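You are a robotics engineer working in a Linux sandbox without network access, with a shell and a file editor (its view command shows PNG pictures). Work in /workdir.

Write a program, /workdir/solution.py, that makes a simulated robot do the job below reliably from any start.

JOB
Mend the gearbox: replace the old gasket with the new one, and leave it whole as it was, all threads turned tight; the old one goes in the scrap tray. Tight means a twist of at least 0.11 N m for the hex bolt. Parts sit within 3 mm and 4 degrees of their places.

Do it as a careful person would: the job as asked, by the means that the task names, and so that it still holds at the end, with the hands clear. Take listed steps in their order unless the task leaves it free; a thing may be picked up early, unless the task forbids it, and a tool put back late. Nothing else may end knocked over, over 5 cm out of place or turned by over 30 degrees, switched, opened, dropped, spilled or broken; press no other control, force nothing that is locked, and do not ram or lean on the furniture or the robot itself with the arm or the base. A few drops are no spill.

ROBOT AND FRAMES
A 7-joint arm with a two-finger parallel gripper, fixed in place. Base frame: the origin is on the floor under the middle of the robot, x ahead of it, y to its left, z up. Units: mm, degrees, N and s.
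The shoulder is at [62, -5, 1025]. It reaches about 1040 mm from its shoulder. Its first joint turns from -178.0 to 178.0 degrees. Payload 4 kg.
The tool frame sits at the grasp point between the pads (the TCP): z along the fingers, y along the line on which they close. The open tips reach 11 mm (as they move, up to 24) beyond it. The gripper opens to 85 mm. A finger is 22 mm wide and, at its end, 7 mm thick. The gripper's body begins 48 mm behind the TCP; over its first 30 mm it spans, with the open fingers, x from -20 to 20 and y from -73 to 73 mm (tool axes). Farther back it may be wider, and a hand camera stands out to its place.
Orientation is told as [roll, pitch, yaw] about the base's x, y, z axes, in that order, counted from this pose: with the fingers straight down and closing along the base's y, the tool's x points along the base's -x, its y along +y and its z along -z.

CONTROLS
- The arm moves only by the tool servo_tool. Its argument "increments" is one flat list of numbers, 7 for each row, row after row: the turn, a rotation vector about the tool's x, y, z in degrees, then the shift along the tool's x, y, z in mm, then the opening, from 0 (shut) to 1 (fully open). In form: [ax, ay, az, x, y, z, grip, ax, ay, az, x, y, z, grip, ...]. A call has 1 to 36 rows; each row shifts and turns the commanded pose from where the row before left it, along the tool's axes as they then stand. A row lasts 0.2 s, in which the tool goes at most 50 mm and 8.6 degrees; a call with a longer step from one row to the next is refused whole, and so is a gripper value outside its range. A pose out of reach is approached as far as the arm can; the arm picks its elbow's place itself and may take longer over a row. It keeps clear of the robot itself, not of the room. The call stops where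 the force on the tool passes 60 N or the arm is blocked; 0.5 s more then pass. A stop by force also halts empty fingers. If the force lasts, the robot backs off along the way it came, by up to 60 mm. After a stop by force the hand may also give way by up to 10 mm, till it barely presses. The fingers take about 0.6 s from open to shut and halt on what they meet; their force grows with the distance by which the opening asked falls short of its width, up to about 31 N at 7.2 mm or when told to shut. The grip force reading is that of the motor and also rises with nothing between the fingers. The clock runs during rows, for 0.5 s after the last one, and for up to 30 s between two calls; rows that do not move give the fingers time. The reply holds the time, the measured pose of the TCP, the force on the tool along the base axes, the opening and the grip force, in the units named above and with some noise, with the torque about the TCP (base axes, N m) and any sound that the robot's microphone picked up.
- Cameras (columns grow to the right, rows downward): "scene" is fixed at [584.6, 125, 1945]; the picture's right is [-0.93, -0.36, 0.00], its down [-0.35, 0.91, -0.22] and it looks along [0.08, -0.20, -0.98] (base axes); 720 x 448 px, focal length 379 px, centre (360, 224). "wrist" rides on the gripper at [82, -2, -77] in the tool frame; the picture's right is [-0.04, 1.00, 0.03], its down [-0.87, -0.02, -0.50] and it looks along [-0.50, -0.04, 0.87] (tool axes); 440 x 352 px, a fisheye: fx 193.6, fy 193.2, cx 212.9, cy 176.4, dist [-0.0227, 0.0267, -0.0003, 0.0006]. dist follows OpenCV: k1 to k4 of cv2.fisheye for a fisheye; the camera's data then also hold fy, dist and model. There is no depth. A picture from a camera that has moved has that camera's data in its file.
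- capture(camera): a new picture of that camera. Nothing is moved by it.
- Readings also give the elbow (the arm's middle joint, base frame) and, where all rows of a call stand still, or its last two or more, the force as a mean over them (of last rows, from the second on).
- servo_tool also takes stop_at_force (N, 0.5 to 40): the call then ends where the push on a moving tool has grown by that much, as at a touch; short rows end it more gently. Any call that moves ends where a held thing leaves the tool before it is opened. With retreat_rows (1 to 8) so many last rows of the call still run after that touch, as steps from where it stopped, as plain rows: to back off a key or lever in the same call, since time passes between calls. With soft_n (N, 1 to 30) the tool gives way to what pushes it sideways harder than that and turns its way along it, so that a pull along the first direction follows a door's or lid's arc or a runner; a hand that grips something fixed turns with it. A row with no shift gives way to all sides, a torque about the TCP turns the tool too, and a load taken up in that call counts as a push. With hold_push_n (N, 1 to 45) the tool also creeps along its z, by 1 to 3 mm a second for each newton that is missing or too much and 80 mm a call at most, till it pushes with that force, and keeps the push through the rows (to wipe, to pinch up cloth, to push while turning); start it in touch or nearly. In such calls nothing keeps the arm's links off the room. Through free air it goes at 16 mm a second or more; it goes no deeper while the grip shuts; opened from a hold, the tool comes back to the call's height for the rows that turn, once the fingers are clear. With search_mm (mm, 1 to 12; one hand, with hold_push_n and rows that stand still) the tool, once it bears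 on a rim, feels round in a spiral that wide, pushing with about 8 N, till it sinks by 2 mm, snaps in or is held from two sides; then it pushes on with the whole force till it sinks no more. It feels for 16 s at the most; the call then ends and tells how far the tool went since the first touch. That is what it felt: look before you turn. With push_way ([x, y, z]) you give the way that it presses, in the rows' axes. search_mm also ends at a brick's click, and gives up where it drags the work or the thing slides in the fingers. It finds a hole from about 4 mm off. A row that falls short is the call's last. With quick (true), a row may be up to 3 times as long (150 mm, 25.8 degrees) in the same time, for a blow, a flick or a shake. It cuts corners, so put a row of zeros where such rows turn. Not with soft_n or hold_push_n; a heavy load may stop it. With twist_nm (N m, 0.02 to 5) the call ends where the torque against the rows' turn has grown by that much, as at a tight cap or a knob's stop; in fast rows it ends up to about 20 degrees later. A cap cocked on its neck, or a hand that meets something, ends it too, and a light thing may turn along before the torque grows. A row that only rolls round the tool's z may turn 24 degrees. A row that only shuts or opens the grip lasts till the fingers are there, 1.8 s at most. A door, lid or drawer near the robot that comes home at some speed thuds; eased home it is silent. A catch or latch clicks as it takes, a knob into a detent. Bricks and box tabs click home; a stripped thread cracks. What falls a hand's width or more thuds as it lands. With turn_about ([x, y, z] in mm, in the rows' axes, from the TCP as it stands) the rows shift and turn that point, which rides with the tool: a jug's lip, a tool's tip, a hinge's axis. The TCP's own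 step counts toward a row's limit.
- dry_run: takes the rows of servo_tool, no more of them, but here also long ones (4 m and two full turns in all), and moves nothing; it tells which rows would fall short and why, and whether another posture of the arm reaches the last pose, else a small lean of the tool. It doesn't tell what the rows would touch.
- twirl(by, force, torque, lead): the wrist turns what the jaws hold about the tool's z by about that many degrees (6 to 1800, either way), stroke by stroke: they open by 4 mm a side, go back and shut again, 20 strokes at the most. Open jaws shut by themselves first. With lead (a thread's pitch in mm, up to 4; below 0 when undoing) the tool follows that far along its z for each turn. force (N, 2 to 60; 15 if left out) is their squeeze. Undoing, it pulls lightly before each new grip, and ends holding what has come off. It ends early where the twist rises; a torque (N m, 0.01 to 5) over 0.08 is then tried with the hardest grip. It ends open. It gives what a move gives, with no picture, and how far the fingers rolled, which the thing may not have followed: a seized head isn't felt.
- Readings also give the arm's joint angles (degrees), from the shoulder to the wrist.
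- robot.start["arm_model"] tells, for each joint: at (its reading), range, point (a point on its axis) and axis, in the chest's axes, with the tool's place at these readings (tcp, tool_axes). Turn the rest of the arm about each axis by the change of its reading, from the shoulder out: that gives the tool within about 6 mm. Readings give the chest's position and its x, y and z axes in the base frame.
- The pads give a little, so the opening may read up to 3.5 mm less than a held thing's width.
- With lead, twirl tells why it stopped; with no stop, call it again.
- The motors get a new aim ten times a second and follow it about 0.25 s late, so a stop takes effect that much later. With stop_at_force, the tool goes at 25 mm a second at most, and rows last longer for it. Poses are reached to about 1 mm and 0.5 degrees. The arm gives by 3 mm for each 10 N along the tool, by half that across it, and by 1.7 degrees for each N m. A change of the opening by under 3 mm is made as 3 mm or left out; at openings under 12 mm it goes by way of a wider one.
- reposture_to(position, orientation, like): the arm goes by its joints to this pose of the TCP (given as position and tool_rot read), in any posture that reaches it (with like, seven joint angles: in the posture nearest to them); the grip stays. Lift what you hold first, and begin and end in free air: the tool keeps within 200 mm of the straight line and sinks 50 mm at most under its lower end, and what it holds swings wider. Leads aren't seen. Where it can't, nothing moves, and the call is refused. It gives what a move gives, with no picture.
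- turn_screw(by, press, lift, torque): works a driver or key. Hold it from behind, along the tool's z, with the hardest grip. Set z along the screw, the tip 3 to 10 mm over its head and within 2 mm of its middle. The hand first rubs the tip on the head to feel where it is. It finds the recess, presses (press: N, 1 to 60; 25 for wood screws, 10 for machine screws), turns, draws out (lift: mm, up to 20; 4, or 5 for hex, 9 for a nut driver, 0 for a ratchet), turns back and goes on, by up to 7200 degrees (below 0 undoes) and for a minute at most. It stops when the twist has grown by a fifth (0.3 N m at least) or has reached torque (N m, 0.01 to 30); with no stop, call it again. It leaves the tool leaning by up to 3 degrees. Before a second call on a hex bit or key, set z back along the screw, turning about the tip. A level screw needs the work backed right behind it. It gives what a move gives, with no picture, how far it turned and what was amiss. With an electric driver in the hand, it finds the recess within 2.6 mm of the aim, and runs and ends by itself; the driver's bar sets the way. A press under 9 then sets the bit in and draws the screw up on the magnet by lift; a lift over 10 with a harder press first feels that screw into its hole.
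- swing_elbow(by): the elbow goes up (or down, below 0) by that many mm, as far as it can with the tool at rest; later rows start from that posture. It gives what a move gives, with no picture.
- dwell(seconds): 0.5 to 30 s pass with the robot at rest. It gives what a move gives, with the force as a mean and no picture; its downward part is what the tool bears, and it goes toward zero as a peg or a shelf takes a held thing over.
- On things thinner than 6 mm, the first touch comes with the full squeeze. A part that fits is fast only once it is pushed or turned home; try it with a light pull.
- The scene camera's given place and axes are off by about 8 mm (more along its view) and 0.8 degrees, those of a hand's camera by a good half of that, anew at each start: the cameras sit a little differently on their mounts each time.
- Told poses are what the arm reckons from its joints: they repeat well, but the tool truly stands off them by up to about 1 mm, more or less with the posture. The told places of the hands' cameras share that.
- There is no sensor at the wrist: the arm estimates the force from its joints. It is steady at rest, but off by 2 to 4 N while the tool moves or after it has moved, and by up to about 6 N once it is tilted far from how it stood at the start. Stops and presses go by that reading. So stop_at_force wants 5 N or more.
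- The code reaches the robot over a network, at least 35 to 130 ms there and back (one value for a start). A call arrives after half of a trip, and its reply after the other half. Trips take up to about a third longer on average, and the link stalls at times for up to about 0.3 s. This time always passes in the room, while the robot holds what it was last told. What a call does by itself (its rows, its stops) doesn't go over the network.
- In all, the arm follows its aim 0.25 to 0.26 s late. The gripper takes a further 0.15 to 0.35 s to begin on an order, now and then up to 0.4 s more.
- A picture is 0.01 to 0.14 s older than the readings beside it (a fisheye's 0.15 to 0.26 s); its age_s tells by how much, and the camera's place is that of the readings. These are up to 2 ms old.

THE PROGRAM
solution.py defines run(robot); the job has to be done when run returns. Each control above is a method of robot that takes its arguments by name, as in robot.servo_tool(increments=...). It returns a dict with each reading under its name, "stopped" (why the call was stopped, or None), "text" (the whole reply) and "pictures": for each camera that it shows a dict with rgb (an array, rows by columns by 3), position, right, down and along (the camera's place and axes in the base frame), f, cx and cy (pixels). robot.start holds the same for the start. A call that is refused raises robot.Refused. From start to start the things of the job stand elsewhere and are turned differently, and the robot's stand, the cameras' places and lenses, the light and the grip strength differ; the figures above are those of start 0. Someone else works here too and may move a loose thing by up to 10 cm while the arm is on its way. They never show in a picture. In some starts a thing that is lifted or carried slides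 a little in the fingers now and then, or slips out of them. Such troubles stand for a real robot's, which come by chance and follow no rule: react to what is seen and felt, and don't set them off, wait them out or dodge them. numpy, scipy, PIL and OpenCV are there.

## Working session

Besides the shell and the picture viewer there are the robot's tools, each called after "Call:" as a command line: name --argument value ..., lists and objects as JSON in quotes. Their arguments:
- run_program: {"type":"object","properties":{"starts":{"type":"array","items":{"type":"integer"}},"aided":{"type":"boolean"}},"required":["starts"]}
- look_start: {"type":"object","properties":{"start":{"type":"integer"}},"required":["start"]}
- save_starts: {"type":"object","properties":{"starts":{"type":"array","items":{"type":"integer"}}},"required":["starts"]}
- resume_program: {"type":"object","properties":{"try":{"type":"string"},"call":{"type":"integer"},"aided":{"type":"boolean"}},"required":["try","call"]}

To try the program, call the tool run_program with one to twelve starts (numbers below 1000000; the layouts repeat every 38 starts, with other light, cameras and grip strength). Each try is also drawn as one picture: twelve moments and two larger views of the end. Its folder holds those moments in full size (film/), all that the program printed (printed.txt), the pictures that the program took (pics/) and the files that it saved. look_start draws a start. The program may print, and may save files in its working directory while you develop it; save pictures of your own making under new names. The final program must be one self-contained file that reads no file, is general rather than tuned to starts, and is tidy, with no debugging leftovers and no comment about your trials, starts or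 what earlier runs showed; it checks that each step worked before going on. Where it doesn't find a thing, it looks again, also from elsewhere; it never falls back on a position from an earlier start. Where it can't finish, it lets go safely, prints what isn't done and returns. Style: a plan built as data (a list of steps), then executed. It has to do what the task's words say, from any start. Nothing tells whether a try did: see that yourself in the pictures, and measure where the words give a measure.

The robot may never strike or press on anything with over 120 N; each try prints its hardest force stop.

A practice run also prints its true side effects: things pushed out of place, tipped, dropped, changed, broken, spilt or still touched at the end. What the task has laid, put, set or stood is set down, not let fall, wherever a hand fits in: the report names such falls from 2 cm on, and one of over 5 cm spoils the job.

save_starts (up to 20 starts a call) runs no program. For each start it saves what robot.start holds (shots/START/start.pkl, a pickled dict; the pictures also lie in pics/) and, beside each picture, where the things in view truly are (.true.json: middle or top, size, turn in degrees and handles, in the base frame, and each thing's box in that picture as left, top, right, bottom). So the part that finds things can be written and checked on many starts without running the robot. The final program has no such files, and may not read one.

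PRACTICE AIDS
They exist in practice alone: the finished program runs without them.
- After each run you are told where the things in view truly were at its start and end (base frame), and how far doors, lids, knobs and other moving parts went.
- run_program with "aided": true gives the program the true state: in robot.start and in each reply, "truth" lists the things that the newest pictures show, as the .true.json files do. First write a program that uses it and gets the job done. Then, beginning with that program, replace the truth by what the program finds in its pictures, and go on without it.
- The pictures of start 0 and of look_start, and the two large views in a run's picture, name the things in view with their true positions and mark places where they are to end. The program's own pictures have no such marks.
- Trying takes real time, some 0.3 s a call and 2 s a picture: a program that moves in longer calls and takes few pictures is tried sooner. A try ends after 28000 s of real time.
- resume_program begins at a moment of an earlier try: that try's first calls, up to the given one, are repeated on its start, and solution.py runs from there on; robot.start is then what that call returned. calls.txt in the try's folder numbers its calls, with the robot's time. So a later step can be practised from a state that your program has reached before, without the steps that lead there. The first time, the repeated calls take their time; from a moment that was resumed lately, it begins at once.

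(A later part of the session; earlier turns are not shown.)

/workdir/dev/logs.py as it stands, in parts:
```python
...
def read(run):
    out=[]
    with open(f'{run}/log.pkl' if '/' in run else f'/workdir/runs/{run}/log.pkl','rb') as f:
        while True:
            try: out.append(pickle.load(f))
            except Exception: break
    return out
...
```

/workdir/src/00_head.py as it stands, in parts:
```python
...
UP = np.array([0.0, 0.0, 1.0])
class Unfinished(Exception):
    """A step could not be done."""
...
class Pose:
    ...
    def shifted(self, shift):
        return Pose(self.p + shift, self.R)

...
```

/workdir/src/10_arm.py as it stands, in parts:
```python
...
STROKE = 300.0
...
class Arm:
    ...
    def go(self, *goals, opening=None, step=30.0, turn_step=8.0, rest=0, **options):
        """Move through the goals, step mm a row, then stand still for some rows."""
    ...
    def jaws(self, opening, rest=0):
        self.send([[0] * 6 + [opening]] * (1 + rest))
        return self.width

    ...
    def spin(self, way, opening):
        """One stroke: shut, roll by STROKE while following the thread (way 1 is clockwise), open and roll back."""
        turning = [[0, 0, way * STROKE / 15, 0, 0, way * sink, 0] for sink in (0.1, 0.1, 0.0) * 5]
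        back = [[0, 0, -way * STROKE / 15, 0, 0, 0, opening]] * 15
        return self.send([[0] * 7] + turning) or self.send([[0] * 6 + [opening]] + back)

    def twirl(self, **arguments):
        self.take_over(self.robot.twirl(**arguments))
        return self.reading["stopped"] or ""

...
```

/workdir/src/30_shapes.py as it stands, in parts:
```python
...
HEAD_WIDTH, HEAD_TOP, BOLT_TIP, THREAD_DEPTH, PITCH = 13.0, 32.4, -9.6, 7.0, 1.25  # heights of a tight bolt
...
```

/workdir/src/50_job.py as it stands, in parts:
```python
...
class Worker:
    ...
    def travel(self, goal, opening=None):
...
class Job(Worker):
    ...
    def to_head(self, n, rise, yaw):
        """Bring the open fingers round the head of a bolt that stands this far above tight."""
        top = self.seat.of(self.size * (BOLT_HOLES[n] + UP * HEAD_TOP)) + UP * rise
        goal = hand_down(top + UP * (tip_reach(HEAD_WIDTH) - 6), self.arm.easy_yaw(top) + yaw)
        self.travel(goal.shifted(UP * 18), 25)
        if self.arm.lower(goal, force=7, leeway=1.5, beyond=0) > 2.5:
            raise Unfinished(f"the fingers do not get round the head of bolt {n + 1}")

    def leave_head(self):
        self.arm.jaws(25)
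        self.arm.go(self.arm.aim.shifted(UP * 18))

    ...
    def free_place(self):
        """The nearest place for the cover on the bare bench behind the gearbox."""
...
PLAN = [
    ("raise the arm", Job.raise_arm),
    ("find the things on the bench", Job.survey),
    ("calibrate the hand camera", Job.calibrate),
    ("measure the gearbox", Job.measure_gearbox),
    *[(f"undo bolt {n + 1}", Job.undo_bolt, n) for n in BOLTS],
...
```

```bash
cd /workdir && cat src/50_job.py
```

```text
# ---------------------------------------------------------------- seeing, picking and placing

SIGHT = unit([-0.31, -0.035, 0.95])  # in the tool's axes: the middle of what the hand camera sees past the fingers
REST_HEIGHT, TRAY_FLOOR, TRAY_RIM = 17.5, 4.0, 30.0


class HeldFast(Unfinished):
    """A gripped part did not come away."""


class Worker:
    def __init__(self, robot):
        self.arm = Arm(robot)
        self.camera_place = self.arm.pose.inverse().of(robot.start["pictures"]["wrist"]["position"])
        self.mount, self.white = np.zeros(6), np.ones(3)
        self.bench = None
        self.held = self.grip = self.in_hand = self.refuge = None

    def picture(self):
        picture = self.arm.robot.capture(camera="wrist")["pictures"]["wrist"]
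        view = View(picture, self.arm.pose, self.mount, self.white)
        view.hide_gripper(self.arm.width)
        return view

    def aloft(self, pose):
        """The pose, raised so that the hand and its load clear everything on the bench."""
        raised = pose.shifted(UP * max(self.bench + (165 if self.held else 145) - pose.p[2], 0))
        return self.arm.leaned(raised, raised.p, spare=8)

    def travel(self, goal, opening=None):
        arm = self.arm
        near = apart(arm.aim.p, goal.p) < 15 and arm.aim.shifted(goal.p - arm.aim.p).gap(goal) < 15
        way = [] if near else [self.aloft(arm.aim), self.aloft(goal)]
        stopped = arm.hover(*way, goal, opening=0 if self.held else opening)
        if self.held:
            self.check_hold()
        if stopped:
            raise Unfinished(stopped)

    def look(self, target, yaw=0.0, pitch=0.0, distance=200.0):
        """A picture of a point; a pitch below 0 looks more steeply down on it."""
        hand = hand_down(target, self.arm.easy_yaw(target) + yaw)
        hand = hand.turned(hand.R[:, 1] * pitch)
        hand = self.arm.leaned(hand.freed((0, 1, 2), -self.camera_place - SIGHT * distance), target)
        self.travel(self.aloft(hand), FULL_OPENING)
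        return self.picture()

    def overview(self, sides):
        views = []
        for side in sides:
            hand = hand_down(self.arm.shoulder + [500, side, 65], 180).turned([0, -25, 0])
            if self.bench is not None:
                self.arm.go(self.aloft(self.arm.aim))
            self.arm.hover(hand, opening=0 if self.held else FULL_OPENING)
            views.append(self.picture())
        return views

    def ever_wider(self, point):
        """Pictures with the area that they cover: round a point, then of the whole bench."""
        yield [self.look(point, yaw, -10, 260) for yaw in (-50, 50)], point, 230
        for side in sorted((-280, 0, 280), key=lambda y: abs(y - point[1])):
            yield self.overview((side - 60, side + 60)), self.arm.shoulder + [640, side, 0], 320

    def find(self, part):
        heights = self.bench + np.array([GASKET_THICKNESS, REST_HEIGHT, 35, HOUSING_HEIGHT * part.size])
        for views, middle, half in self.ever_wider(at_height(part.pose.p, self.bench + 20)):
            if part.sighted(views, part.guesses(views, middle, half, heights), ANY_WAY, 0.3):
                views = [self.look(part.pose.p, yaw) for yaw in (70, -70)]
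                if part.sighted(views, [part.pose], ANY_WAY):
                    return
        raise Unfinished(f"{part.name} is nowhere to be seen")

    def hand_for(self, part, grip, target):
        """The hand's pose in the part's frame, leaning as little as reach at both ends allows; None if there is none."""
        arm = self.arm
        upright = hand_down(grip.point + UP * (tip_reach(grip.width) - grip.depth), grip.yaw)
        outward = part.pose.R.T @ np.cross(unit(at_height(part.pose.of(grip.point) - arm.shoulder, 0)), UP)
        for angle in np.arange(0.0, 36.0):
            axes = [upright.R[:, 1], -upright.R[:, 1]] + [outward] * int(isinstance(part, Gasket) and angle < 15)
            for axis in axes:
                hand = upright.turned(axis * angle, grip.point).shifted(UP * 0.08 * angle)
                if all(arm.reaches(end @ hand) for end in (part.pose, target)):
                    return hand
        return None

    def pick(self, part, grips, target):
        """Take the part and lift it clear, in a grip that can also set it at the target."""
        for grip in grips:
            hand = self.approach(part, grip, target)
            if hand is not None and self.grasp(part, grip, hand):
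                return
        raise Unfinished(f"{part.name} could not be gripped")

    def approach(self, part, grip, target):
        """Bring the open fingers over the part, following it if it has been moved; returns what hand_for does."""
        for _ in range(3):
            hand, expected = self.hand_for(part, grip, target), part.pose
            if hand is None:
                return None
            self.travel((expected @ hand).shifted(UP * 32), grip.opening)
            if part.sighted([self.picture()], [expected], LEVEL) and part.pose.gap(expected) < 5:
                return hand
            self.find(part)
        raise Unfinished(f"{part.name} is not seen under the hand")

    def grasp(self, part, grip, hand):
        arm, goal = self.arm, part.pose @ hand
        arm.go(goal.shifted(UP * (grip.depth + 10)), step=8)
        gripped = arm.lower(goal, force=6, leeway=1.5, beyond=0) < 2.0 and abs(arm.jaws(0) - grip.width) < grip.play
        if gripped:
            self.held, self.grip, self.in_hand, self.refuge = part, grip, arm.pose.inverse() @ part.pose, part.pose
            stopped = arm.go(goal.shifted(UP * 32), step=4, stop_at_force=15)
            self.check_hold()
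            if not stopped:
                return True
            arm.go(goal, step=2)
            self.release(self.refuge)
            raise HeldFast(f"{part.name} does not come away")
        arm.jaws(grip.opening)
        arm.go(goal.shifted(UP * 32), step=8)
        return False

    def check_hold(self):
        part = self.held
        part.pose = self.arm.pose @ self.in_hand
        if self.arm.width < 2:
            self.held = None
            raise Unfinished(f"{part.name} slipped out of the fingers")

    def measure_hold(self):
        """See how the held part sits in the fingers, between which it may have slid or swung; returns the picture."""
        self.check_hold()
        part, hand, view = self.held, self.arm.pose, self.picture()
        pads = hand.of([0, 0, 18])
        guesses = [part.pose.turned(hand.R[:, 1] * swung, pads).shifted(hand.R @ [across, 0, along])
                   for swung in (0, -8, 8, -16, 16) for along in (0, 6) for across in (0, -6, 6)]
        if not part.sighted([view], guesses, ANY_WAY, 0.2):
            raise Unfinished(f"{part.name} is not seen in the fingers")
        self.in_hand = hand.inverse() @ part.pose
        return view

    def carry(self, target, clearance):
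        """Bring the held part over the target; returns a picture from there."""
        self.travel(self.aloft(target @ self.in_hand.inverse()))
        self.measure_hold()
        self.travel(target.shifted(UP * clearance) @ self.in_hand.inverse())
        return self.measure_hold()

    def set_down(self, target, fitted=0.0):
        """Lower the held part onto the target and let go. One that is fitted on pins has to get that near to it."""
        arm, goal = self.arm, target @ self.in_hand.inverse()
        arm.go(goal.shifted(UP * (arm.aim.p[2] - goal.p[2] - 3)), step=3)
        left = arm.lower(goal, force=6, leeway=4, beyond=6)
        if fitted and left > fitted:
            left = arm.feel_in(goal, push=7)
        self.check_hold()
        if left > (fitted or 12):
            arm.go(arm.aim.shifted(UP * 20), step=4)
            raise Unfinished(f"{self.held.name} stopped {left:.0f} mm above its place")
        self.release(target)

    def release(self, place):
        self.held.pose, self.held = place, None
        self.arm.jaws(self.grip.opening)
        self.arm.hover(self.arm.aim.shifted(UP * 30), step=8)

    def empty_hand(self):
        """After trouble: set what is still held down where it is safe."""
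        if self.held:
            goal = self.refuge @ self.in_hand.inverse()
            self.arm.hover(self.aloft(self.arm.aim), self.aloft(goal))
            self.arm.lower(goal, force=6, leeway=4, beyond=6)
            self.release(self.refuge)


# ---------------------------------------------------------------- the steps of the job

class Job(Worker):
    def __init__(self, robot):
        super().__init__(robot)
        self.size, self.seat, self.tray, self.tray_size = 1.03, None, None, None
        self.new_gasket = self.old_gasket = self.cover = None
        self.overviews = []

    def raise_arm(self):
        self.arm.reposture(hand_down(self.arm.shoulder + [390, 0, 75], 180), [0, 15, 0, 80, 0, 85, 0])

    def survey(self):
        """The bench's height and colour, and roughly where the new gasket, the gearbox and the tray are."""
        self.overviews = views = self.overview((-120, 120, 300, -300) if self.overviews else (-120, 120))
        middle = self.arm.shoulder + [660, 0, 0]

        def likeness(z):
            sheets = [view.sample(view.raw, Sheet(at_height(middle, z), 250, 4).points) for view in views[:2]]
            first, second = (np.tanh((cv2.GaussianBlur(s, (0, 0), 1) - cv2.GaussianBlur(s, (0, 0), 4)) / 3) for s in sheets)
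            return np.mean(first * second)

        self.bench = max(middle[2] - np.arange(100.0, 400.0, 3.0), key=likeness)
        middle = at_height(middle, self.bench)
        self.white = np.median(views[0].sample(views[0].raw, Sheet(middle, 220, 4).points), axis=(0, 1))
        for view in views:
            view.correct(self.mount, self.white)
        gasket = self.new_gasket = Gasket("the new gasket", self.size, None, green)
        if not gasket.sighted(views, gasket.guesses(views, middle, 600, [self.bench + REST_HEIGHT]), UPRIGHT):
            raise Unfinished("the new gasket is not seen")
        sheet = Sheet(middle + UP * HOUSING_HEIGHT * self.size, 450, 3)
        self.seat, score = search_outlines(views, self.gearbox_outlines(), sheet, range(0, 180, 3))
        if score < 0.2:
            raise Unfinished("the gearbox is not seen")
        if not self.tray_sighted(views, middle, 600):
            raise Unfinished("the scrap tray is not seen")

    def gearbox_outlines(self):
        return [plate_outline(self.size), seal_outline(self.size), heads_outline(self.size)]

    def tray_sighted(self, views, middle, half):
        sheet = Sheet(at_height(middle, self.bench + TRAY_RIM), half, 2.5)
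        for patch in sheet.patches(sheet.spread(views, red)[0] > 0.3, bridge=25)[:4]:
            pose, (length, width) = rectangle(patch)
            if 140 < width <= length < 300 and len(patch) * sheet.cell ** 2 > 0.7 * length * width:
                self.tray, self.tray_size = pose, np.array([length, width])
                return True
        return False

    def calibrate(self):
        """Fit the camera's mount and the parts' size to pictures of the new gasket from several sides."""
        gasket, views, matches = self.new_gasket, [], []
        for yaw, pitch, distance in ((-100, 0, 205), (0, 30, 230), (0, 0, 240), (100, 0, 205)):
            views.append(self.look(gasket.pose.p, yaw, pitch, distance))
        views += self.overviews
        pose, size, mount = gasket.pose, gasket.size, self.mount
        for view in views:
            if gasket.sighted([view], gasket.guesses([view], pose.p, 130, [pose.p[2]]), UPRIGHT):
                matches += match_outlines([view], [gasket.outline], gasket.pose, 1.5)[0]
        for search in (5, 3, 2, 2):
            fit = least_squares(
                lambda x: np.r_[edge_misses(matches, pose.freed(UPRIGHT, x[:4]), 1 + x[4] / 100, x[5:]), x[5:] * MOUNT_FIRMNESS],
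                np.r_[np.zeros(5), mount], loss="soft_l1", f_scale=0.3).x
            pose, size, mount = pose.freed(UPRIGHT, fit[:4]), size * (1 + fit[4] / 100), fit[5:]
            for view in views:
                view.correct(mount, self.white)
            matches = match_outlines(views, [gasket_outline(size, green)], pose, search)[0]
        shares = [np.sum(np.abs(edge_misses([match], pose)) < 0.7) / len(gasket.outline.normals) for match in matches]
        if min(shares[:4]) < 0.6 or max(shares[4:]) < 0.5:
            self.survey()
            raise Unfinished("the pictures of the new gasket do not agree")
        self.size, self.mount, self.new_gasket = size, mount, Gasket(gasket.name, size, pose, green)

    def measure_gearbox(self):
        """The gasket's seat, from the base plate, the shaft seal and the bolts; the old tab tells which way round it is."""
        size, outlines = self.size, self.gearbox_outlines()
        old = self.old_gasket = Gasket("the old gasket", size, None, rusty)
        views = [self.look(self.seat.of(UP * COVER_HEIGHT), yaw, pitch, 170)
                 for yaw, pitch in ((90, 5), (0, 25), (0, -5), (-90, 5))]
        rough, _ = search_outlines(views, outlines, Sheet(self.seat.p, 170, 2), range(0, 180, 2))
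        ways = [rough.turned(UP * angle, rough.of(BOSS * size)) for angle in (0, 180)]
        seat, share = fit_outlines(views, outlines, max(ways, key=lambda way: old.tab_shows(views, way)), UPRIGHT)
        if share < 0.4:
            self.survey()
            raise Unfinished("the gearbox is not seen clearly")
        self.seat = old.pose = seat
        self.bench = seat.p[2] - HOUSING_HEIGHT * size
        self.cover = Cover("the cover", size, seat)

    def to_head(self, n, rise, yaw):
        """Bring the open fingers round the head of a bolt that stands this far above tight."""
        top = self.seat.of(self.size * (BOLT_HOLES[n] + UP * HEAD_TOP)) + UP * rise
        goal = hand_down(top + UP * (tip_reach(HEAD_WIDTH) - 6), self.arm.easy_yaw(top) + yaw)
        self.travel(goal.shifted(UP * 18), 25)
        if self.arm.lower(goal, force=7, leeway=1.5, beyond=0) > 2.5:
            raise Unfinished(f"the fingers do not get round the head of bolt {n + 1}")

    def leave_head(self):
        self.arm.jaws(25)
        self.arm.go(self.arm.aim.shifted(UP * 18))

    def undo_bolt(self, n, rise=0.0):
        """Turn a bolt off its thread; it stays in its hole in the cover."""
        arm = self.arm
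        self.to_head(n, rise, -STROKE / 2)
        for _ in range(int((THREAD_DEPTH - rise - 0.5) / PITCH * 360 / STROKE)):
            if arm.spin(-1, 25):
                break
        free = any("come off" in arm.twirl(by=-900, force=30, lead=-PITCH) for _ in range(3))
        self.leave_head()
        if not free:
            raise Unfinished(f"bolt {n + 1} does not come off its thread")

    def free_place(self):
        """The nearest place for the cover on the bare bench behind the gearbox."""
        outward = unit(at_height(self.seat.p - self.arm.shoulder, 0))
        middle = at_height(self.seat.p + 150 * outward, self.bench)
        view, sheet = self.look(middle, 0, -20, 300), Sheet(middle, 330, 3)
        rgb = np.log(cv2.GaussianBlur(view.sample(view.rgb, sheet.points), (0, 0), 1) + 6)
        free = (np.ptp(rgb, axis=-1) < 0.28) & (rgb.mean(-1) > np.log(0.4 * self.white.mean()))
        free &= (view.sample(view.valid, sheet.points) > 0.9) & ((sheet.points - self.seat.p) @ outward > -40)
        free &= (np.abs(self.seat.inverse().of(sheet.points)[..., :2]) > self.size * np.array(PLATE_HALVES)).any(-1)
        room = ndimage.distance_transform_edt(np.pad(free, 1))[1:-1, 1:-1] * sheet.cell
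        if room.max() < 80:
            raise Unfinished("there is no room for the cover on the bench")
        places = sheet.points[room >= min(room.max(), 95)]
        place = places[apart(places, self.arm.shoulder).argmin()]
        return Pose.level(place, bearing(place - self.arm.shoulder))

    def find_tray(self):
        """Returns the pictures that show it."""
        for views, middle, half in self.ever_wider(self.tray.p):
            if self.tray_sighted(views, middle, half):
                return views
        raise Unfinished("the scrap tray is not seen")

    def tray_is_below(self, view):
        """Whether what shows of the tray's place, past the held part, is still all tray."""
        edge = 1.08 * self.old_gasket.outline.rims[0]
        view.hide(self.held.pose.of([edge, edge + UP * self.held.height]))
        points = self.tray.of(Sheet(np.zeros(3), 1, 0.02).points * [*(self.tray_size / 2 - 10), 0])
        seen = view.sample(view.valid, points) > 0.9
        return np.mean(view.sample(view.image(red), points)[seen] > 0.3) > 0.85

    def in_tray(self, skew=0.0):
        """The pose of a gasket that lies in the middle of the tray, turned by skew from its length."""
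        yaw = self.seat.yaw + wrap(self.tray.yaw - self.seat.yaw, 180) + skew
        edge = Pose.level(np.zeros(3), yaw - self.tray.yaw).of(self.old_gasket.outline.rims[0])
        middle = self.tray.of(-(edge.min(0) + edge.max(0)) / 2)
        return Pose.level(at_height(middle, self.bench + TRAY_FLOOR + GASKET_THICKNESS), yaw)

    def take_cover_off(self):
        self.find_tray()
        try:
            self.move_cover_aside(self.free_place())
        except HeldFast:
            for n in BOLTS:
                self.undo_bolt(n, THREAD_DEPTH - 1)
            raise

    def move_cover_aside(self, place):
        cover = self.cover
        self.pick(cover, cover.grips(), place)
        self.refuge = place
        self.travel(self.aloft(self.arm.aim))
        view = self.measure_hold()
        for push in (15, 22, 30):
            if self.old_gasket.tab_shows([view], cover.pose) > TAB_SHOWS:
                view = self.peel_into_tray(push)
        self.carry(place, 22)
        self.set_down(place)
        if not cover.sighted([self.picture()], [place], LEVEL):
            self.find(cover)

    def peel_into_tray(self, push):
        """Lever a clinging gasket off the held cover by pressing its tab on the tray's floor; returns a picture after it."""
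        arm = self.arm
        for skew, tilt in product((0, -20, 20, -40, 40), (10, 15, 20, 25)):
            flat = self.in_tray(skew)
            tilted = flat.turned(flat.R[:, 0] * tilt, flat.of(self.size * TAB_END))
            if arm.reaches(tilted @ self.in_hand.inverse()):
                break
        if not self.tray_is_below(self.carry(tilted, 42)):
            raise Unfinished("the scrap tray is no longer where it was")
        goal = tilted @ self.in_hand.inverse()
        arm.go(goal.shifted(UP * 38), goal.shifted(UP * 6), step=4, stop_at_force=10)
        arm.go(goal.shifted(-UP * push), step=1.5, stop_at_force=push)
        arm.hover(goal.shifted(UP * 42), step=2.5)
        return self.measure_hold()

    def old_gasket_is_scrapped(self):
        gasket, views = self.old_gasket, self.find_tray()
        guesses = gasket.guesses(views, self.tray.p, 170, [self.in_tray().p[2]])
        if not gasket.sighted(views, guesses, ANY_WAY, 0.3):
            return False
        edge = self.tray.inverse().of(gasket.pose.of(gasket.outline.rims[0]))
        return (np.abs(edge[:, :2]) < self.tray_size / 2).all()

    def scrap_old_gasket(self):
        gasket = self.old_gasket
        if self.old_gasket_is_scrapped():
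            return
        self.find(self.cover)
        if gasket.tab_shows([self.look(self.cover.pose.p)], self.cover.pose) > TAB_SHOWS:
            self.move_cover_aside(self.cover.pose)
        else:
            place = self.in_tray()
            self.pick(gasket, gasket.grips(True), place)
            if not self.tray_is_below(self.carry(place, 35)):
                self.find_tray()
                place = self.in_tray()
                self.carry(place, 35)
            self.set_down(place)
        if not self.old_gasket_is_scrapped():
            raise Unfinished("the old gasket is not seen in the tray")

    def lay_new_gasket(self):
        gasket = self.new_gasket
        self.pick(gasket, gasket.grips(gasket.pose.p[2] > self.bench + 35), self.seat)
        self.carry(self.seat, 18)
        self.set_down(self.seat, fitted=5.5)
        views = [self.look(self.seat.p, yaw, 0, 180) for yaw in (50, -50)]
        if not gasket.sighted(views, [self.seat], ANY_WAY) or gasket.pose.gap(self.seat) > 3:
            raise Unfinished("the new gasket does not lie on its seat")

    def refit_cover(self):
        self.pick(self.cover, self.cover.grips(), self.seat)
        self.carry(self.seat, 22)
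        self.set_down(self.seat, fitted=3)
        views = [self.look(self.seat.of(UP * COVER_HEIGHT), yaw, 0, 170) for yaw in (70, -70)]
        if not self.cover.sighted(views, [self.seat], ANY_WAY) or self.cover.pose.gap(self.seat) > 3:
            raise Unfinished("the cover does not lie on its seat")

    def screw_in_bolt(self, n):
        self.to_head(n, THREAD_DEPTH, STROKE / 2)
        for _ in range(6):
            if self.arm.spin(1, 25):
                break
        self.leave_head()

    def tighten_bolt(self, n):
        self.to_head(n, 0.5, 0)
        tight = any("rose to the torque" in self.arm.twirl(by=720, force=30, torque=TORQUE, lead=PITCH) for _ in range(2))
        self.leave_head()
        if not tight:
            raise Unfinished(f"bolt {n + 1} does not come tight")

    def inspect(self):
        views = [self.look(self.seat.of(UP * COVER_HEIGHT), yaw, pitch, 170) for yaw, pitch in ((90, 5), (0, 25), (-90, 5))]

    def stand_clear(self):
        self.travel(hand_down(self.arm.shoulder + [390, 0, 75], 180), FULL_OPENING)


MOUNT_FIRMNESS = np.array([0.1, 0.1, 0.1, 1, 1, 1])
TAB_SHOWS = 0.4
TORQUE = 0.16
BOLTS = range(len(BOLT_HOLES))
PLAN = [
    ("raise the arm", Job.raise_arm),
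    ("find the things on the bench", Job.survey),
    ("calibrate the hand camera", Job.calibrate),
    ("measure the gearbox", Job.measure_gearbox),
    *[(f"undo bolt {n + 1}", Job.undo_bolt, n) for n in BOLTS],
    ("take the cover off", Job.take_cover_off),
    ("put the old gasket in the scrap tray", Job.scrap_old_gasket),
    ("lay the new gasket on the housing", Job.lay_new_gasket),
    ("put the cover back", Job.refit_cover),
    *[(f"screw bolt {n + 1} in", Job.screw_in_bolt, n) for n in BOLTS],
    *[(f"tighten bolt {n + 1}", Job.tighten_bolt, n) for n in BOLTS],
    ("inspect the work", Job.inspect),
    ("take the hand away", Job.stand_clear),
]
ATTEMPTS = 3


def run(robot):
    job = Job(robot)
    for number, (title, action, *arguments) in enumerate(PLAN):
        for _ in range(ATTEMPTS):
            try:
                action(job, *arguments)
                break
            except (Unfinished, robot.Refused) as trouble:
                print(f"Trouble with the step '{title}': {trouble}")
                job.empty_hand()
        else:
            print("Not done: " + "; ".join(step[0] for step in PLAN[number:number + 1]))
            return
    print("The gearbox is mended.")
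```

```bash
cd /workdir && cat dev/mk.sh dev/logger.py dev/res.py dev/trace.py; cat dev/env.py; ls tmp; cat tmp/ex20.py 2>/dev/null || find . -name 'ex20.py' | xargs cat; ls; ls runs 2>/dev/null | tail -20; nproc
```

```text
#!/bin/bash
# mk.sh [experiment.py]: build solution.py with the logger
cd /workdir; cat src/*.py "$@" dev/logger.py > solution.py; python3 -c "import solution"


# ---- development wrapper
import pickle as _pk, time as _tm
class _Log:
    def __init__(s,robot):
        s._r=robot; s.start=dict(robot.start); s.Refused=robot.Refused; s.f=open('log.pkl','wb'); s.truth={}; s.n=0
        if 'arm_model' not in s.start:
            s.start.update(robot.dwell(seconds=0.5)); s.start['pictures']=robot.capture(camera='wrist')['pictures']; s.n=2
            s.start['arm_model']=dict(point=[[62,-5,0],[62,-5,0],[0,0,0],[62,-5,420.9],[0,0,0],[62,-5,735.3]],tcp=[62,-5,735.3+309.5])
        if 'wrist' not in s.start.get('pictures',{}): s.start['pictures']=robot.capture(camera='wrist')['pictures']; s.n+=1
        _pk.dump(('start',{},s.start),s.f); s._t(s.start)
    def _t(s,r):
        d={}
        for t in r.get('truth',[]): d.setdefault(t['name'],[]).append(t)
        s.truth.update(d)
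    def __getattr__(s,name):
        fn=getattr(s._r,name)
        def call(**kw):
            r=fn(**kw); s.n+=1; _pk.dump((name,kw,r),s.f); s.f.flush(); s._t(r); return r
        return call
    def mark(s,tag): _pk.dump(('mark',{},tag),s.f)
    def note(s,**kw): _pk.dump(('note',kw,{}),s.f); s.f.flush()
def _P(p): return None if p is None else (p.p.tolist(),p.R.tolist())
def _state(j):
    return dict(mount=list(map(float,j.mount)),white=list(map(float,j.white)),bench=None if j.bench is None else float(j.bench),size=float(j.size),seat=_P(j.seat),tray=_P(j.tray),
                tray_size=None if j.tray_size is None else list(map(float,j.tray_size)),parts=[_P(p.pose) if p else None for p in (j.new_gasket,j.old_gasket,j.cover)],opening=float(j.arm.opening))
_run=run
_RESUME=globals().get('_RESUME')
def run(robot):
    global PLAN
    L=_Log(robot)
    def step(i,title,fn):
        def f(job,*a):
            if _RESUME and job.seat is None:
                S=_RESUME[1]; Q=lambda p:Pose(np.array(p[0]),np.array(p[1])); P=[Q(p) for p in S['parts']]
                job.mount,job.white,job.bench,job.size,job.seat,job.tray=np.array(S['mount']),np.array(S['white']),S['bench'],S['size'],Q(S['seat']),Q(S['tray'])
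                job.new_gasket=Gasket('the new gasket',job.size,P[0],green); job.old_gasket=Gasket('the old gasket',job.size,P[1],rusty); job.cover=Cover('the cover',job.size,P[2])
                job.cover.seat=job.seat; job.tray_size=np.array(S['tray_size']); job.arm.opening=S['opening']
                if '_hook' in globals(): _hook(job,L)
            L.note(kind='step',i=i,title=title,state=_state(job),n=L.n+(_RESUME[3] if _RESUME else 0)); L.mark(title)
            try: return fn(job,*a)
            except Exception as e: L.note(kind='trouble',text=repr(e)); raise
        return f
    PLAN=[(t,step(i,t,fn),*a) for i,(t,fn,*a) in enumerate(PLAN)]
    if _RESUME: PLAN=PLAN[_RESUME[0]:_RESUME[2]]
    if '_ONLY' in globals(): PLAN=[PLAN[i] for i in _ONLY]
    for cls in (Part,):
        def wrapfit(old):
            def fit(self,views,pose,free,*a,**k):
                q,sh=old(self,views,pose,free,*a,**k); L.note(kind='fit',name=self.name,size=float(self.size),guess=_P(pose),pose=_P(q),share=float(sh),views=len(views),free=len(list(free))); return q,sh
            return fit
        cls.fit=wrapfit(cls.fit)
    for cls,nm in ((Arm,'lower'),(Arm,'feel_in'),(Gasket,'tab_shows'),(Job,'tray_is_below'),(Job,'old_gasket_is_scrapped'),(Job,'tray_sighted')):
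        def wrapl(old,nm):
            def f(self,*a,**k):
                r=old(self,*a,**k); L.note(kind=nm,left=float(r)); return r
            return f
        setattr(cls,nm,wrapl(getattr(cls,nm),nm))
    _run(L)
"""res.py RUN step_index [end_index]: writes tmp/res.py with the job's state at that step"""
exec(open('/workdir/dev/env.py').read())
run,i=sys.argv[1],int(sys.argv[2]); end=int(sys.argv[3]) if len(sys.argv)>3 else 99
kw=[kw for n,kw,r in read(run) if n=='note' and kw['kind']=='step' and kw['i']==i][0]
open('/workdir/tmp/res.py','w').write(f"\n_RESUME=({i},{kw['state']!r},{end},{kw['n']})\n")
print(kw['title'],'call',kw['n'])
"""trace.py RUN [step substring] [-q]: compact trace; -q only notes"""
exec(open('/workdir/dev/env.py').read())
Q=lambda p:Pose(np.array(p[0]),np.array(p[1]))
def true_pose(tr,name,near,s):
    key={'the new gasket':'new gasket','the old gasket':'old gasket','the cover':'side cover'}.get(name,'hex bolt')
    T=tget(tr or [],key)
    if not T: return None,None
    t=min(T,key=lambda t:apart(t['centre'],near))
    return t,{'side cover':np.array([5.75,3.2,19.9])*s,'hex bolt':UP*21*s}.get(key,np.array([5.5,-8.3,-.75])*s)
def trace(run,sel='',quiet=False):
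    on=False;n=0;tr=None;last=None
    for name,kw,r in read(run):
        if name in('mark','start'): continue
        if name=='note':
            if kw['kind']=='step':
                on=any(x in kw['title'] for x in sel.split('|'))
                if on: print('##',kw['i'],kw['title'],'@',kw['n'])
            elif not on: pass
            elif kw['kind']=='fit':
                q=Q(kw['pose']); t,c=true_pose(tr,kw['name'],q.p,kw['size'])
                print('    fit',kw['name'],'v%d f%d sh %.2f moved %.1f tilt %.1f'%(kw['views'],kw['free'],kw['share'],q.gap(Q(kw['guess'])),q.tilt),*(('err',np.round(q.of(c)-t['centre'],1),'%.1f'%wrap(q.yaw-t['yaw'],60 if 'bolt' in kw['name'] else 360),'ttilt',t['tilt']) if t else (np.round(q.p),)))
            else: print('    ',*[round(v,1) if isinstance(v,float) else v for v in kw.values()])
            continue
        n+=1
        if name=='capture':
            tr=r.get('truth')
            if on and not quiet:
                T=[t for t in tr or [] if t['name'] in('hex bolt','side cover','new gasket','old gasket')]
                T=sorted(T,key=lambda t:np.linalg.norm(np.array(t['centre'])-last['position']))[:2]
                print(n,'cap',*[(t['name'][:5],[int(v) for v in t['centre']],int(t['yaw']),t['tilt']) for t in T])
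        else:
            last=r
            if on and not quiet: print(n,name[:5],r['t'],r['position'],np.round(r['tool_rot']).astype(int),'F',np.round(r['contact_force']).astype(int),'w',r['width'],(r['stopped'] or '')[:60],r.get('fingers rolled',''),r.get('sound',''))
if __name__=='__main__':
    a=[x for x in sys.argv[1:] if x!='-q']; trace(a[0],a[1] if len(a)>1 else '','-q' in sys.argv)
import sys,time,glob; sys.path.insert(0,'/workdir/dev')
from logs import *
for f in sorted(glob.glob('/workdir/src/*.py')): exec(open(f).read())
np.set_printoptions(precision=2,suppress=True,linewidth=170)
def handof(rd): return Pose(np.array(rd['position']),Rotation.from_euler('xyz',rd['tool_rot'],degrees=True).as_matrix()@FINGERS_DOWN)
def mk(pic,rd,**k):
    v=View(pic,handof(rd),**k); v.hide_gripper(rd['width']); return v
def draw(v,pts,sc=2,img=None):
    im=np.uint8(np.clip(v.rgb if img is None else np.dstack([img]*3),0,255)*(0.6+0.4*v.valid[...,None])); im=cv2.resize(im,None,fx=sc,fy=sc,interpolation=cv2.INTER_CUBIC)
    for p in (v.pixels(pts)+.5)*sc-.5:
        if 0<=p[0]<im.shape[1]-1 and 0<=p[1]<im.shape[0]-1: im[int(round(p[1])),int(round(p[0]))]=(255,0,255)
    return im
def tget(tr,n): return [t for t in tr if t['name']==n]
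a.png
b.png
cal.pkl
cal0.pkl
col.py
fitb.py
fitg.py
m.py
reach.py
res.py
sheet0.png
sheet1.png
sheet2.png
sheet3.png
survey.py
survey.txt
t1.py
t2.py
t3.py
t4.py
t5.py
t6.py
def _test(job):
    arm=job.arm; robot=arm.robot; h=arm.pose
    def say(tag):
        robot.capture(camera='wrist'); r=arm.reading; print(tag,np.round(r['position']-h.p,1),r['contact_force'],r['ft_torque'][2],r['width'],*[(int(t['centre'][2]),int(t['yaw']),t['tilt']) for n in('side cover','hex bolt') for t in robot.truth[n]],r.get('sound',''),(r['stopped'] or '')[:50])
    arm.jaws(68); arm.go(h.shifted(UP*40)); say('0')
    for n in range(4):
        job.to_head(n,7,-150); arm.spin(-1,25); job.leave_head(); say('spun')
    job.travel(h.shifted(UP*30),68); arm.go(h,step=4); arm.jaws(0); say('grip')
    arm.go(h.shifted(UP*32),step=4,stop_at_force=10); say('up')
PLAN[8]=('test',_test)
dev
old1
pics
runs
shots
solution.py
src
start0
tmp
020_start9
021_start9
022_start9
023_start9
024_start9
025_start9
026_start9
027_start9
028_start9
029_start11
029_start12
029_start13
029_start14
029_start22
029_start30
029_start33
029_start37
030_start30
031_start30
032_start30
2
```

```bash
cd /workdir && python3 - <<'EOF'
import re
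s=open('src/50_job.py').read()
a=s.index('    def undo_bolt(self, n, rise=0.0):'); b=s.index('    def free_place(self):')
s=s[:a]+'''    def spin_bolt(self, n, rise, way, strokes):
        self.to_head(n, rise, way * STROKE / 2)
        for _ in range(strokes):
            if self.arm.spin(way, 25):
                break

    def undo_bolt(self, n):
        """Turn a bolt off its thread; it stays in its hole in the cover."""
        self.spin_bolt(n, 0.0, -1, 6)
        free = any("come off" in self.arm.twirl(by=-900, force=30, lead=-PITCH) for _ in range(3))
        self.leave_head()
        if not free:
            raise Unfinished(f"bolt {n + 1} does not come off its thread")
        self.unhook_bolt(n, 1)

    def unhook_bolt(self, n, strokes):
        """A loose bolt that drops back catches the first turn of its thread, till it is turned back where it stands."""
        self.spin_bolt(n, THREAD_DEPTH, -1, strokes)
        self.leave_head()

'''+s[b:]
s=s.replace("self.undo_bolt(n, THREAD_DEPTH - 1)","self.unhook_bolt(n, 2)")
s=s.replace('''        self.to_head(n, THREAD_DEPTH, STROKE / 2)
        for _ in range(6):
            if self.arm.spin(1, 25):
                break
''','''        self.spin_bolt(n, THREAD_DEPTH, 1, 6)
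''')
open('src/50_job.py','w').write(s)
EOF
dev/mk.sh; python3 dev/trace.py 029_start13 'take the cover' | head -40
```

```text
## 8 take the cover off @ 92
93 servo 420.1 [554.3, -368.9, 1007.2] [  0 -10  96] F [0 0 0] w 85.0   
94 servo 420.9 [554.3, -368.9, 1007.4] [  0 -10  96] F [0 0 0] w 85.0   
95 cap ('hex b', [596, -152, 867], 145, 0) ('hex b', [524, -150, 867], -38, 0)
96 servo 425.6 [585.6, -340.8, 1008.5] [   1   -9 -164] F [-1  1 -1] w 85.0   
97 cap ('hex b', [596, -152, 867], 145, 0) ('hex b', [524, -150, 867], -38, 0)
     tray_sighted 1.0
98 servo 429.1 [712.8, -131.5, 999.9] [  0   1 170] F [-1  0  0] w 85.0   
99 cap ('hex b', [596, -152, 867], 145, 0) ('hex b', [604, -37, 867], -23, 0)
100 servo 433.4 [561.0, -94.3, 927.0] [ 0  0 89] F [0 0 1] w 68.2   
101 cap ('side ', [564, -99, 868], -91, 0) ('old g', [553, -98, 847], -91, 0)
    fit the cover v1 f3 sh 0.66 moved 0.9 tilt 0.0 err [ 0.   0.6 -1.8] -0.3 ttilt 0
102 servo 434.5 [561.1, -93.2, 912.7] [ 0  0 89] F [-1 -1  1] w 68.2   
103 servo 437.4 [561.1, -93.4, 894.2] [ 0  0 89] F [0 2 1] w 68.2   
     lower -0.3
104 servo 439.1 [560.8, -93.5, 894.5] [ 0  0 89] F [-1  1  1] w 39.8   
105 servo 440.4 [560.8, -93.5, 894.6] [ 0  0 89] F [0 2 2] w 39.8 stopped in row 4: the force on the tool changed by as much a  
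106 servo 441.2 [560.8, -93.4, 894.7] [ 0  0 89] F [-1  1  1] w 39.8   
107 servo 442.6 [560.8, -93.5, 894.6] [ 0  0 89] F [0 1 1] w 67.9   
108 servo 444.6 [561.5, -93.9, 924.6] [ 0  0 89] F [-1  0 -4] w 67.9   
109 servo 447.8 [603.3, -37.4, 921.4] [ 0  0 26] F [-1  1  0] w 25.0   
110 servo 450.9 [604.0, -37.2, 903.3] [ 0  0 26] F [-1  1  2] w 25.0   
     lower 0.6
111 twirl 463.5 [603.8, -38.0, 909.0] [  0   0 -24] F [-1  2 -2] w 12.1 it has come off its thread and is still held -310.0 
112 servo 464.7 [603.8, -38.1, 908.9] [  0   0 -24] F [-1  2 -1] w 25.4   
113 servo 465.6 [603.3, -37.7, 927.0] [  0   0 -24] F [-1  1 -1] w 25.4   
114 servo 473.3 [536.0, -134.2, 938.0] [ 0  0 59] F [0 1 0] w 25.4   
115 servo 475.9 [524.1, -151.2, 920.9] [ 0  0 12] F [0 2 1] w 25.4   
116 servo 479.1 [523.5, -150.5, 902.5] [ 0  0 12] F [-1  1  1] w 25.4   
     lower -0.2
117 twirl 491.7 [523.5, -150.6, 907.9] [  0   0 -38] F [ 0  0 -1] w 12.5 it has come off its thread and is still held -310.0 
118 servo 492.9 [523.5, -150.6, 907.9] [  0   0 -38] F [ 0  0 -1] w 25.4   
119 servo 493.6 [523.0, -150.1, 926.8] [  0   0 -38] F [-1  2 -1] w 25.4   
120 servo 501.4 [588.9, -152.2, 938.7] [ 0  0 46] F [-1  2 -2] w 25.4   
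121 servo 503.6 [596.0, -151.8, 921.3] [ 0  0 14] F [-2  1 -1] w 25.4   
122 servo 506.8 [596.6, -152.1, 902.4] [ 0  0 14] F [-1  1  1] w 25.4   
     lower -0.3
123 twirl 519.1 [596.1, -152.4, 908.9] [  0   0 -36] F [ 0  1 -4] w 12.1 it has come off its thread and is still held -310.0 
124 servo 520.3 [596.1, -152.4, 908.9] [  0   0 -36] F [ 0  1 -3] w 25.4   
125 servo 521.0 [595.9, -152.2, 927.2] [  0   0 -36] F [-2  1  0] w 25.4   Exception ignored on flushing sys.stdout:
BrokenPipeError: [Errno 32] Broken pipe
```

```bash
cd /workdir && cat > tmp/t7.py <<'EOF'
exec(open('/workdir/dev/env.py').read())
for run in sorted(glob.glob('runs/029*')):
    run=run.split('/')[1]; n=0
    for name,kw,r in read(run):
        if name in('mark','start','note'): continue
        n+=1
        if kw.get('stop_at_force')==15: print(run,n,np.round(np.array(r['position'])-last['position'],1),r['contact_force'],r['stopped'],r.get('sound'))
        if name!='capture': last=r
EOF
python3 tmp/t7.py | cut -c1-250
```

```text
029_start11 104 [0.1 0.  6.2] [0.4, -0.3, -2.5] stopped in row 5: the force on the tool changed by as much as was asked; the commanded pose now lies on the row's line, as far along as the tool got None
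029_start11 142 [ 0.2 -0.7  6.1] [0.1, -0.2, -1.9] stopped in row 5: the force on the tool changed by as much as was asked; the commanded pose now lies on the row's line, as far along as the tool got None
029_start11 180 [ 0.3 -0.8  6.1] [-0.6, 1.9, -2.3] stopped in row 5: the force on the tool changed by as much as was asked; the commanded pose now lies on the row's line, as far along as the tool got None
029_start12 104 [ 0.3 -0.5  5.5] [-1.3, -1.3, -4.9] stopped in row 5: the force on the tool changed by as much as was asked; the commanded pose now lies on the row's line, as far along as the tool got None
029_start12 126 [ 0.6 -0.7  5.7] [-2.0, 0.4, -4.3] stopped in row 5: the force on the tool changed by as much as was asked; the commanded pose now lies on the row's line, as far along as the tool got None
029_start12 156 [0.2 0.  4.8] [-1.4, -1.3, -4.0] stopped in row 5: the force on the tool changed by as much as was asked; the commanded pose now lies on the row's line, as far along as the tool got None
029_start13 105 [0.  0.  0.1] [0.3, 1.9, 1.8] stopped in row 4: the force on the tool changed by as much as was asked; the commanded pose now lies on the row's line, as far along as the tool got None
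029_start13 144 [0.1 0.1 0.2] [2.0, 0.2, 0.8] stopped in row 4: the force on the tool changed by as much as was asked; the commanded pose now lies on the row's line, as far along as the tool got None
029_start13 166 [0.  0.  0.2] [-0.8, 0.9, 0.1] stopped in row 4: the force on the tool changed by as much as was asked; the commanded pose now lies on the row's line, as far along as the tool got None
029_start14 104 [0.  0.4 7.5] [0.0, 0.0, -5.1] stopped in row 5: the force on the tool changed by as much as was asked; the commanded pose now lies on the row's line, as far along as the tool got None
029_start14 142 [-0.2  0.1  7.5] [0.2, 1.5, -5.6] stopped in row 5: the force on the tool changed by as much as was asked; the commanded pose now lies on the row's line, as far along as the tool got None
029_start14 176 [-0.2  0.3  6.9] [-1.0, -0.7, -2.9] stopped in row 6: the force on the tool changed by as much as was asked; the commanded pose now lies on the row's line, as far along as the tool got None
029_start22 104 [-0.5 -0.6  7. ] [-1.1, -0.3, -5.9] stopped in row 6: the force on the tool changed by as much as was asked; the commanded pose now lies on the row's line, as far along as the tool got None
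029_start22 127 [ 0.2 -0.8  6.5] [-1.4, -0.4, -4.9] stopped in row 5: the force on the tool changed by as much as was asked; the commanded pose now lies on the row's line, as far along as the tool got None
029_start22 155 [-0.2 -1.   6.7] [-0.2, 0.6, -5.0] stopped in row 5: the force on the tool changed by as much as was asked; the commanded pose now lies on the row's line, as far along as the tool got None
029_start30 105 [ 0.4 -0.5  7.8] [1.0, -1.0, -2.6] stopped in row 5: the force on the tool changed by as much as was asked; the commanded pose now lies on the row's line, as far along as the tool got None
029_start30 144 [ 0.  -0.1  7.9] [0.8, -0.9, -3.7] stopped in row 5: the force on the tool changed by as much as was asked; the commanded pose now lies on the row's line, as far along as the tool got None
029_start30 183 [ 0.2 -0.1  7.9] [1.8, -1.1, -6.2] stopped in row 5: the force on the tool changed by as much as was asked; the commanded pose now lies on the row's line, as far along as the tool got None
029_start33 104 [-0.2 -0.3  7. ] [2.0, -0.9, -5.0] stopped in row 5: the force on the tool changed by as much as was asked; the commanded pose now lies on the row's line, as far along as the tool got None
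029_start33 142 [ 0.7 -0.3  7.4] [0.7, 0.5, -3.8] stopped in row 5: the force on the tool changed by as much as was asked; the commanded pose now lies on the row's line, as far along as the tool got None
029_start33 180 [-0.2 -0.2  7. ] [1.0, 0.4, -4.7] stopped in row 4: the force on the tool changed by as much as was asked; the commanded pose now lies on the row's line, as far along as the tool got None
029_start37 104 [0.2 0.  5.9] [-0.9, -0.5, -1.7] stopped in row 5: the force on the tool changed by as much as was asked; the commanded pose now lies on the row's line, as far along as the tool got None
029_start37 142 [ 0.6 -0.9  6.1] [-2.2, -0.4, -3.9] stopped in row 5: the force on the tool changed by as much as was asked; the commanded pose now lies on the row's line, as far along as the tool got None
029_start37 181 [-0.7  0.2  5.6] [-2.5, 0.5, -2.0] stopped in row 5: the force on the tool changed by as much as was asked; the commanded pose now lies on the row's line, as far along as the tool got None
```

```bash
cd /workdir && python3 dev/res.py 029_start13 8 9 && cat > tmp/ex21.py <<'EOF'
def _test(job):
    arm=job.arm; robot=arm.robot; h=arm.pose
    def say(tag):
        robot.capture(camera='wrist'); r=arm.reading; print(tag,np.round(r['position']-h.p,1),r['contact_force'],r['ft_torque'][2],r['width'],*[(round(t['centre'][2],1),int(t['yaw']),t['tilt']) for n in('side cover','old gasket','hex bolt') for t in robot.truth.get(n,[])],r.get('sound',''),(r['stopped'] or '')[:50])
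    arm.jaws(68); arm.go(h.shifted(UP*40)); say('0')
    for n in range(4):
        job.unhook_bolt(n,1); say('spun')
    job.travel(h.shifted(UP*30),68); arm.go(h,step=4); arm.jaws(0); say('grip')
    for f in (15,20,25,30,35,40):
        st=arm.go(h.shifted(UP*32),step=2,stop_at_force=f); say('up %d'%f)
        if not st: break
PLAN[8]=('test',_test)
EOF
dev/mk.sh tmp/res.py tmp/ex21.py
```

```text
take the cover off call 92
```

Call:
resume_program --try "029_start13" --call 104 --aided true

```text
start 13: the program ran to its end; ended at 525 s after 38 calls; force stops 0; side effects: gc cover is still touched; picture: runs/033_start13/film.png
truly, at the start (base frame, mm): new gasket middle [613.0, 198.0, 812.0], turned -92.0 degrees; side cover middle [564.0, -99.0, 868.0], turned -91.0 degrees; hex bolt middle [604.0, -37.0, 862.0], turned 17.0 degrees; hex bolt middle [521.0, -35.0, 861.0], turned -150.0 degrees; hex bolt middle [596.0, -152.0, 861.0], turned -146.0 degrees; hex bolt middle [524.0, -150.0, 861.0], turned 39.0 degrees; old gasket middle [553.0, -98.0, 847.0], turned -91.0 degrees; scrap top [552.0, -351.0, 798.0], turned -100.0 degrees; scrap tray middle [552.0, -351.0, 810.0], turned -100.0 degrees; bolt block middle [568.0, 35.0, 814.0], turned 78.0 degrees
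truly, at the end (base frame, mm): new gasket middle [613.0, 198.0, 812.0], turned -92.0 degrees; side cover middle [564.0, -98.0, 900.0], turned -91.0 degrees; hex bolt middle [596.0, -152.0, 893.0], turned 74.0 degrees; hex bolt middle [523.0, -150.0, 893.0], turned -109.0 degrees; old gasket middle [553.0, -98.0, 847.0], turned -91.0 degrees; scrap top [552.0, -351.0, 798.0], turned -100.0 degrees; bolt block middle [568.0, 35.0, 814.0], turned 78.0 degrees; scrap tray middle [552.0, -351.0, 810.0], turned -100.0 degrees; gasket rest middle [620.0, 203.0, 803.0], turned -93.0 degrees
truly, parts that move: choke lever turns from 0 (shut) to 45 (open) degrees: -0 at the start, -0 to -0 on the way, -0 at the end; fuel tap turns from 0 (shut) to 60 (open) degrees: 0.1 at the start, 0.1 to 0.1 on the way, 0.1 at the end; throttle lever turns from 0 (shut) to 30 (open) degrees: 0 at the start, 0 to 0 on the way, 0 at the end
0 [ 0.2 -0.4 40.6] [-0.8, 1.6, -3.2] -0.04 67.9 (868.0, -91, 0) (847.0, -91, 0) (867.0, -23, 0) (867.0, 155, 0) (867.0, 145, 0) (867.0, -38, 0)  
spun [42.  56.  28.7] [-0.5, -0.4, -2.0] -0.18 25.4 (868.0, -91, 0) (847.0, -91, 0) (867.0, -94, 0) (867.0, 155, 0) (867.0, 145, 0) (867.0, -38, 0)  
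spun [-37.5 -56.7  28. ] [-0.3, 1.2, -1.6] -0.09 25.4 (868.0, -91, 0) (847.0, -91, 0) (867.0, 155, 0) (867.0, 145, 0) (867.0, -109, 0)  
spun [ 35.6 -59.1  28.9] [-0.7, 1.2, -1.1] -0.18 25.4 (868.0, -91, 0) (847.0, -91, 0) (867.0, -94, 0) (867.0, 155, 0) (867.0, 74, 0) (867.0, -109, 0)  
spun [-39.8  57.6  28.3] [-1.0, 1.1, -2.1] -0.18 25.4 (868.0, -91, 0) (847.0, -91, 0) (867.0, 85, 0) (867.0, 74, 0) (867.0, -109, 0)  
grip [-0.1 -0.2  0. ] [-0.4, 1.7, -0.9] 0.05 39.8 (868.0, -91, 0) (847.0, -91, 0) (867.0, -94, 0) (867.0, 74, 0) (867.0, -109, 0)  
up 15 [-0.4  0.3 32.3] [-0.3, 0.9, -6.2] -0.14 39.8 (900.0, -91, 1) (847.0, -91, 0) (893.0, 74, 1) (893.0, -109, 1)  
The gearbox is mended.
```

```bash
cd /workdir && dev/mk.sh
```

```text
(no output)
```

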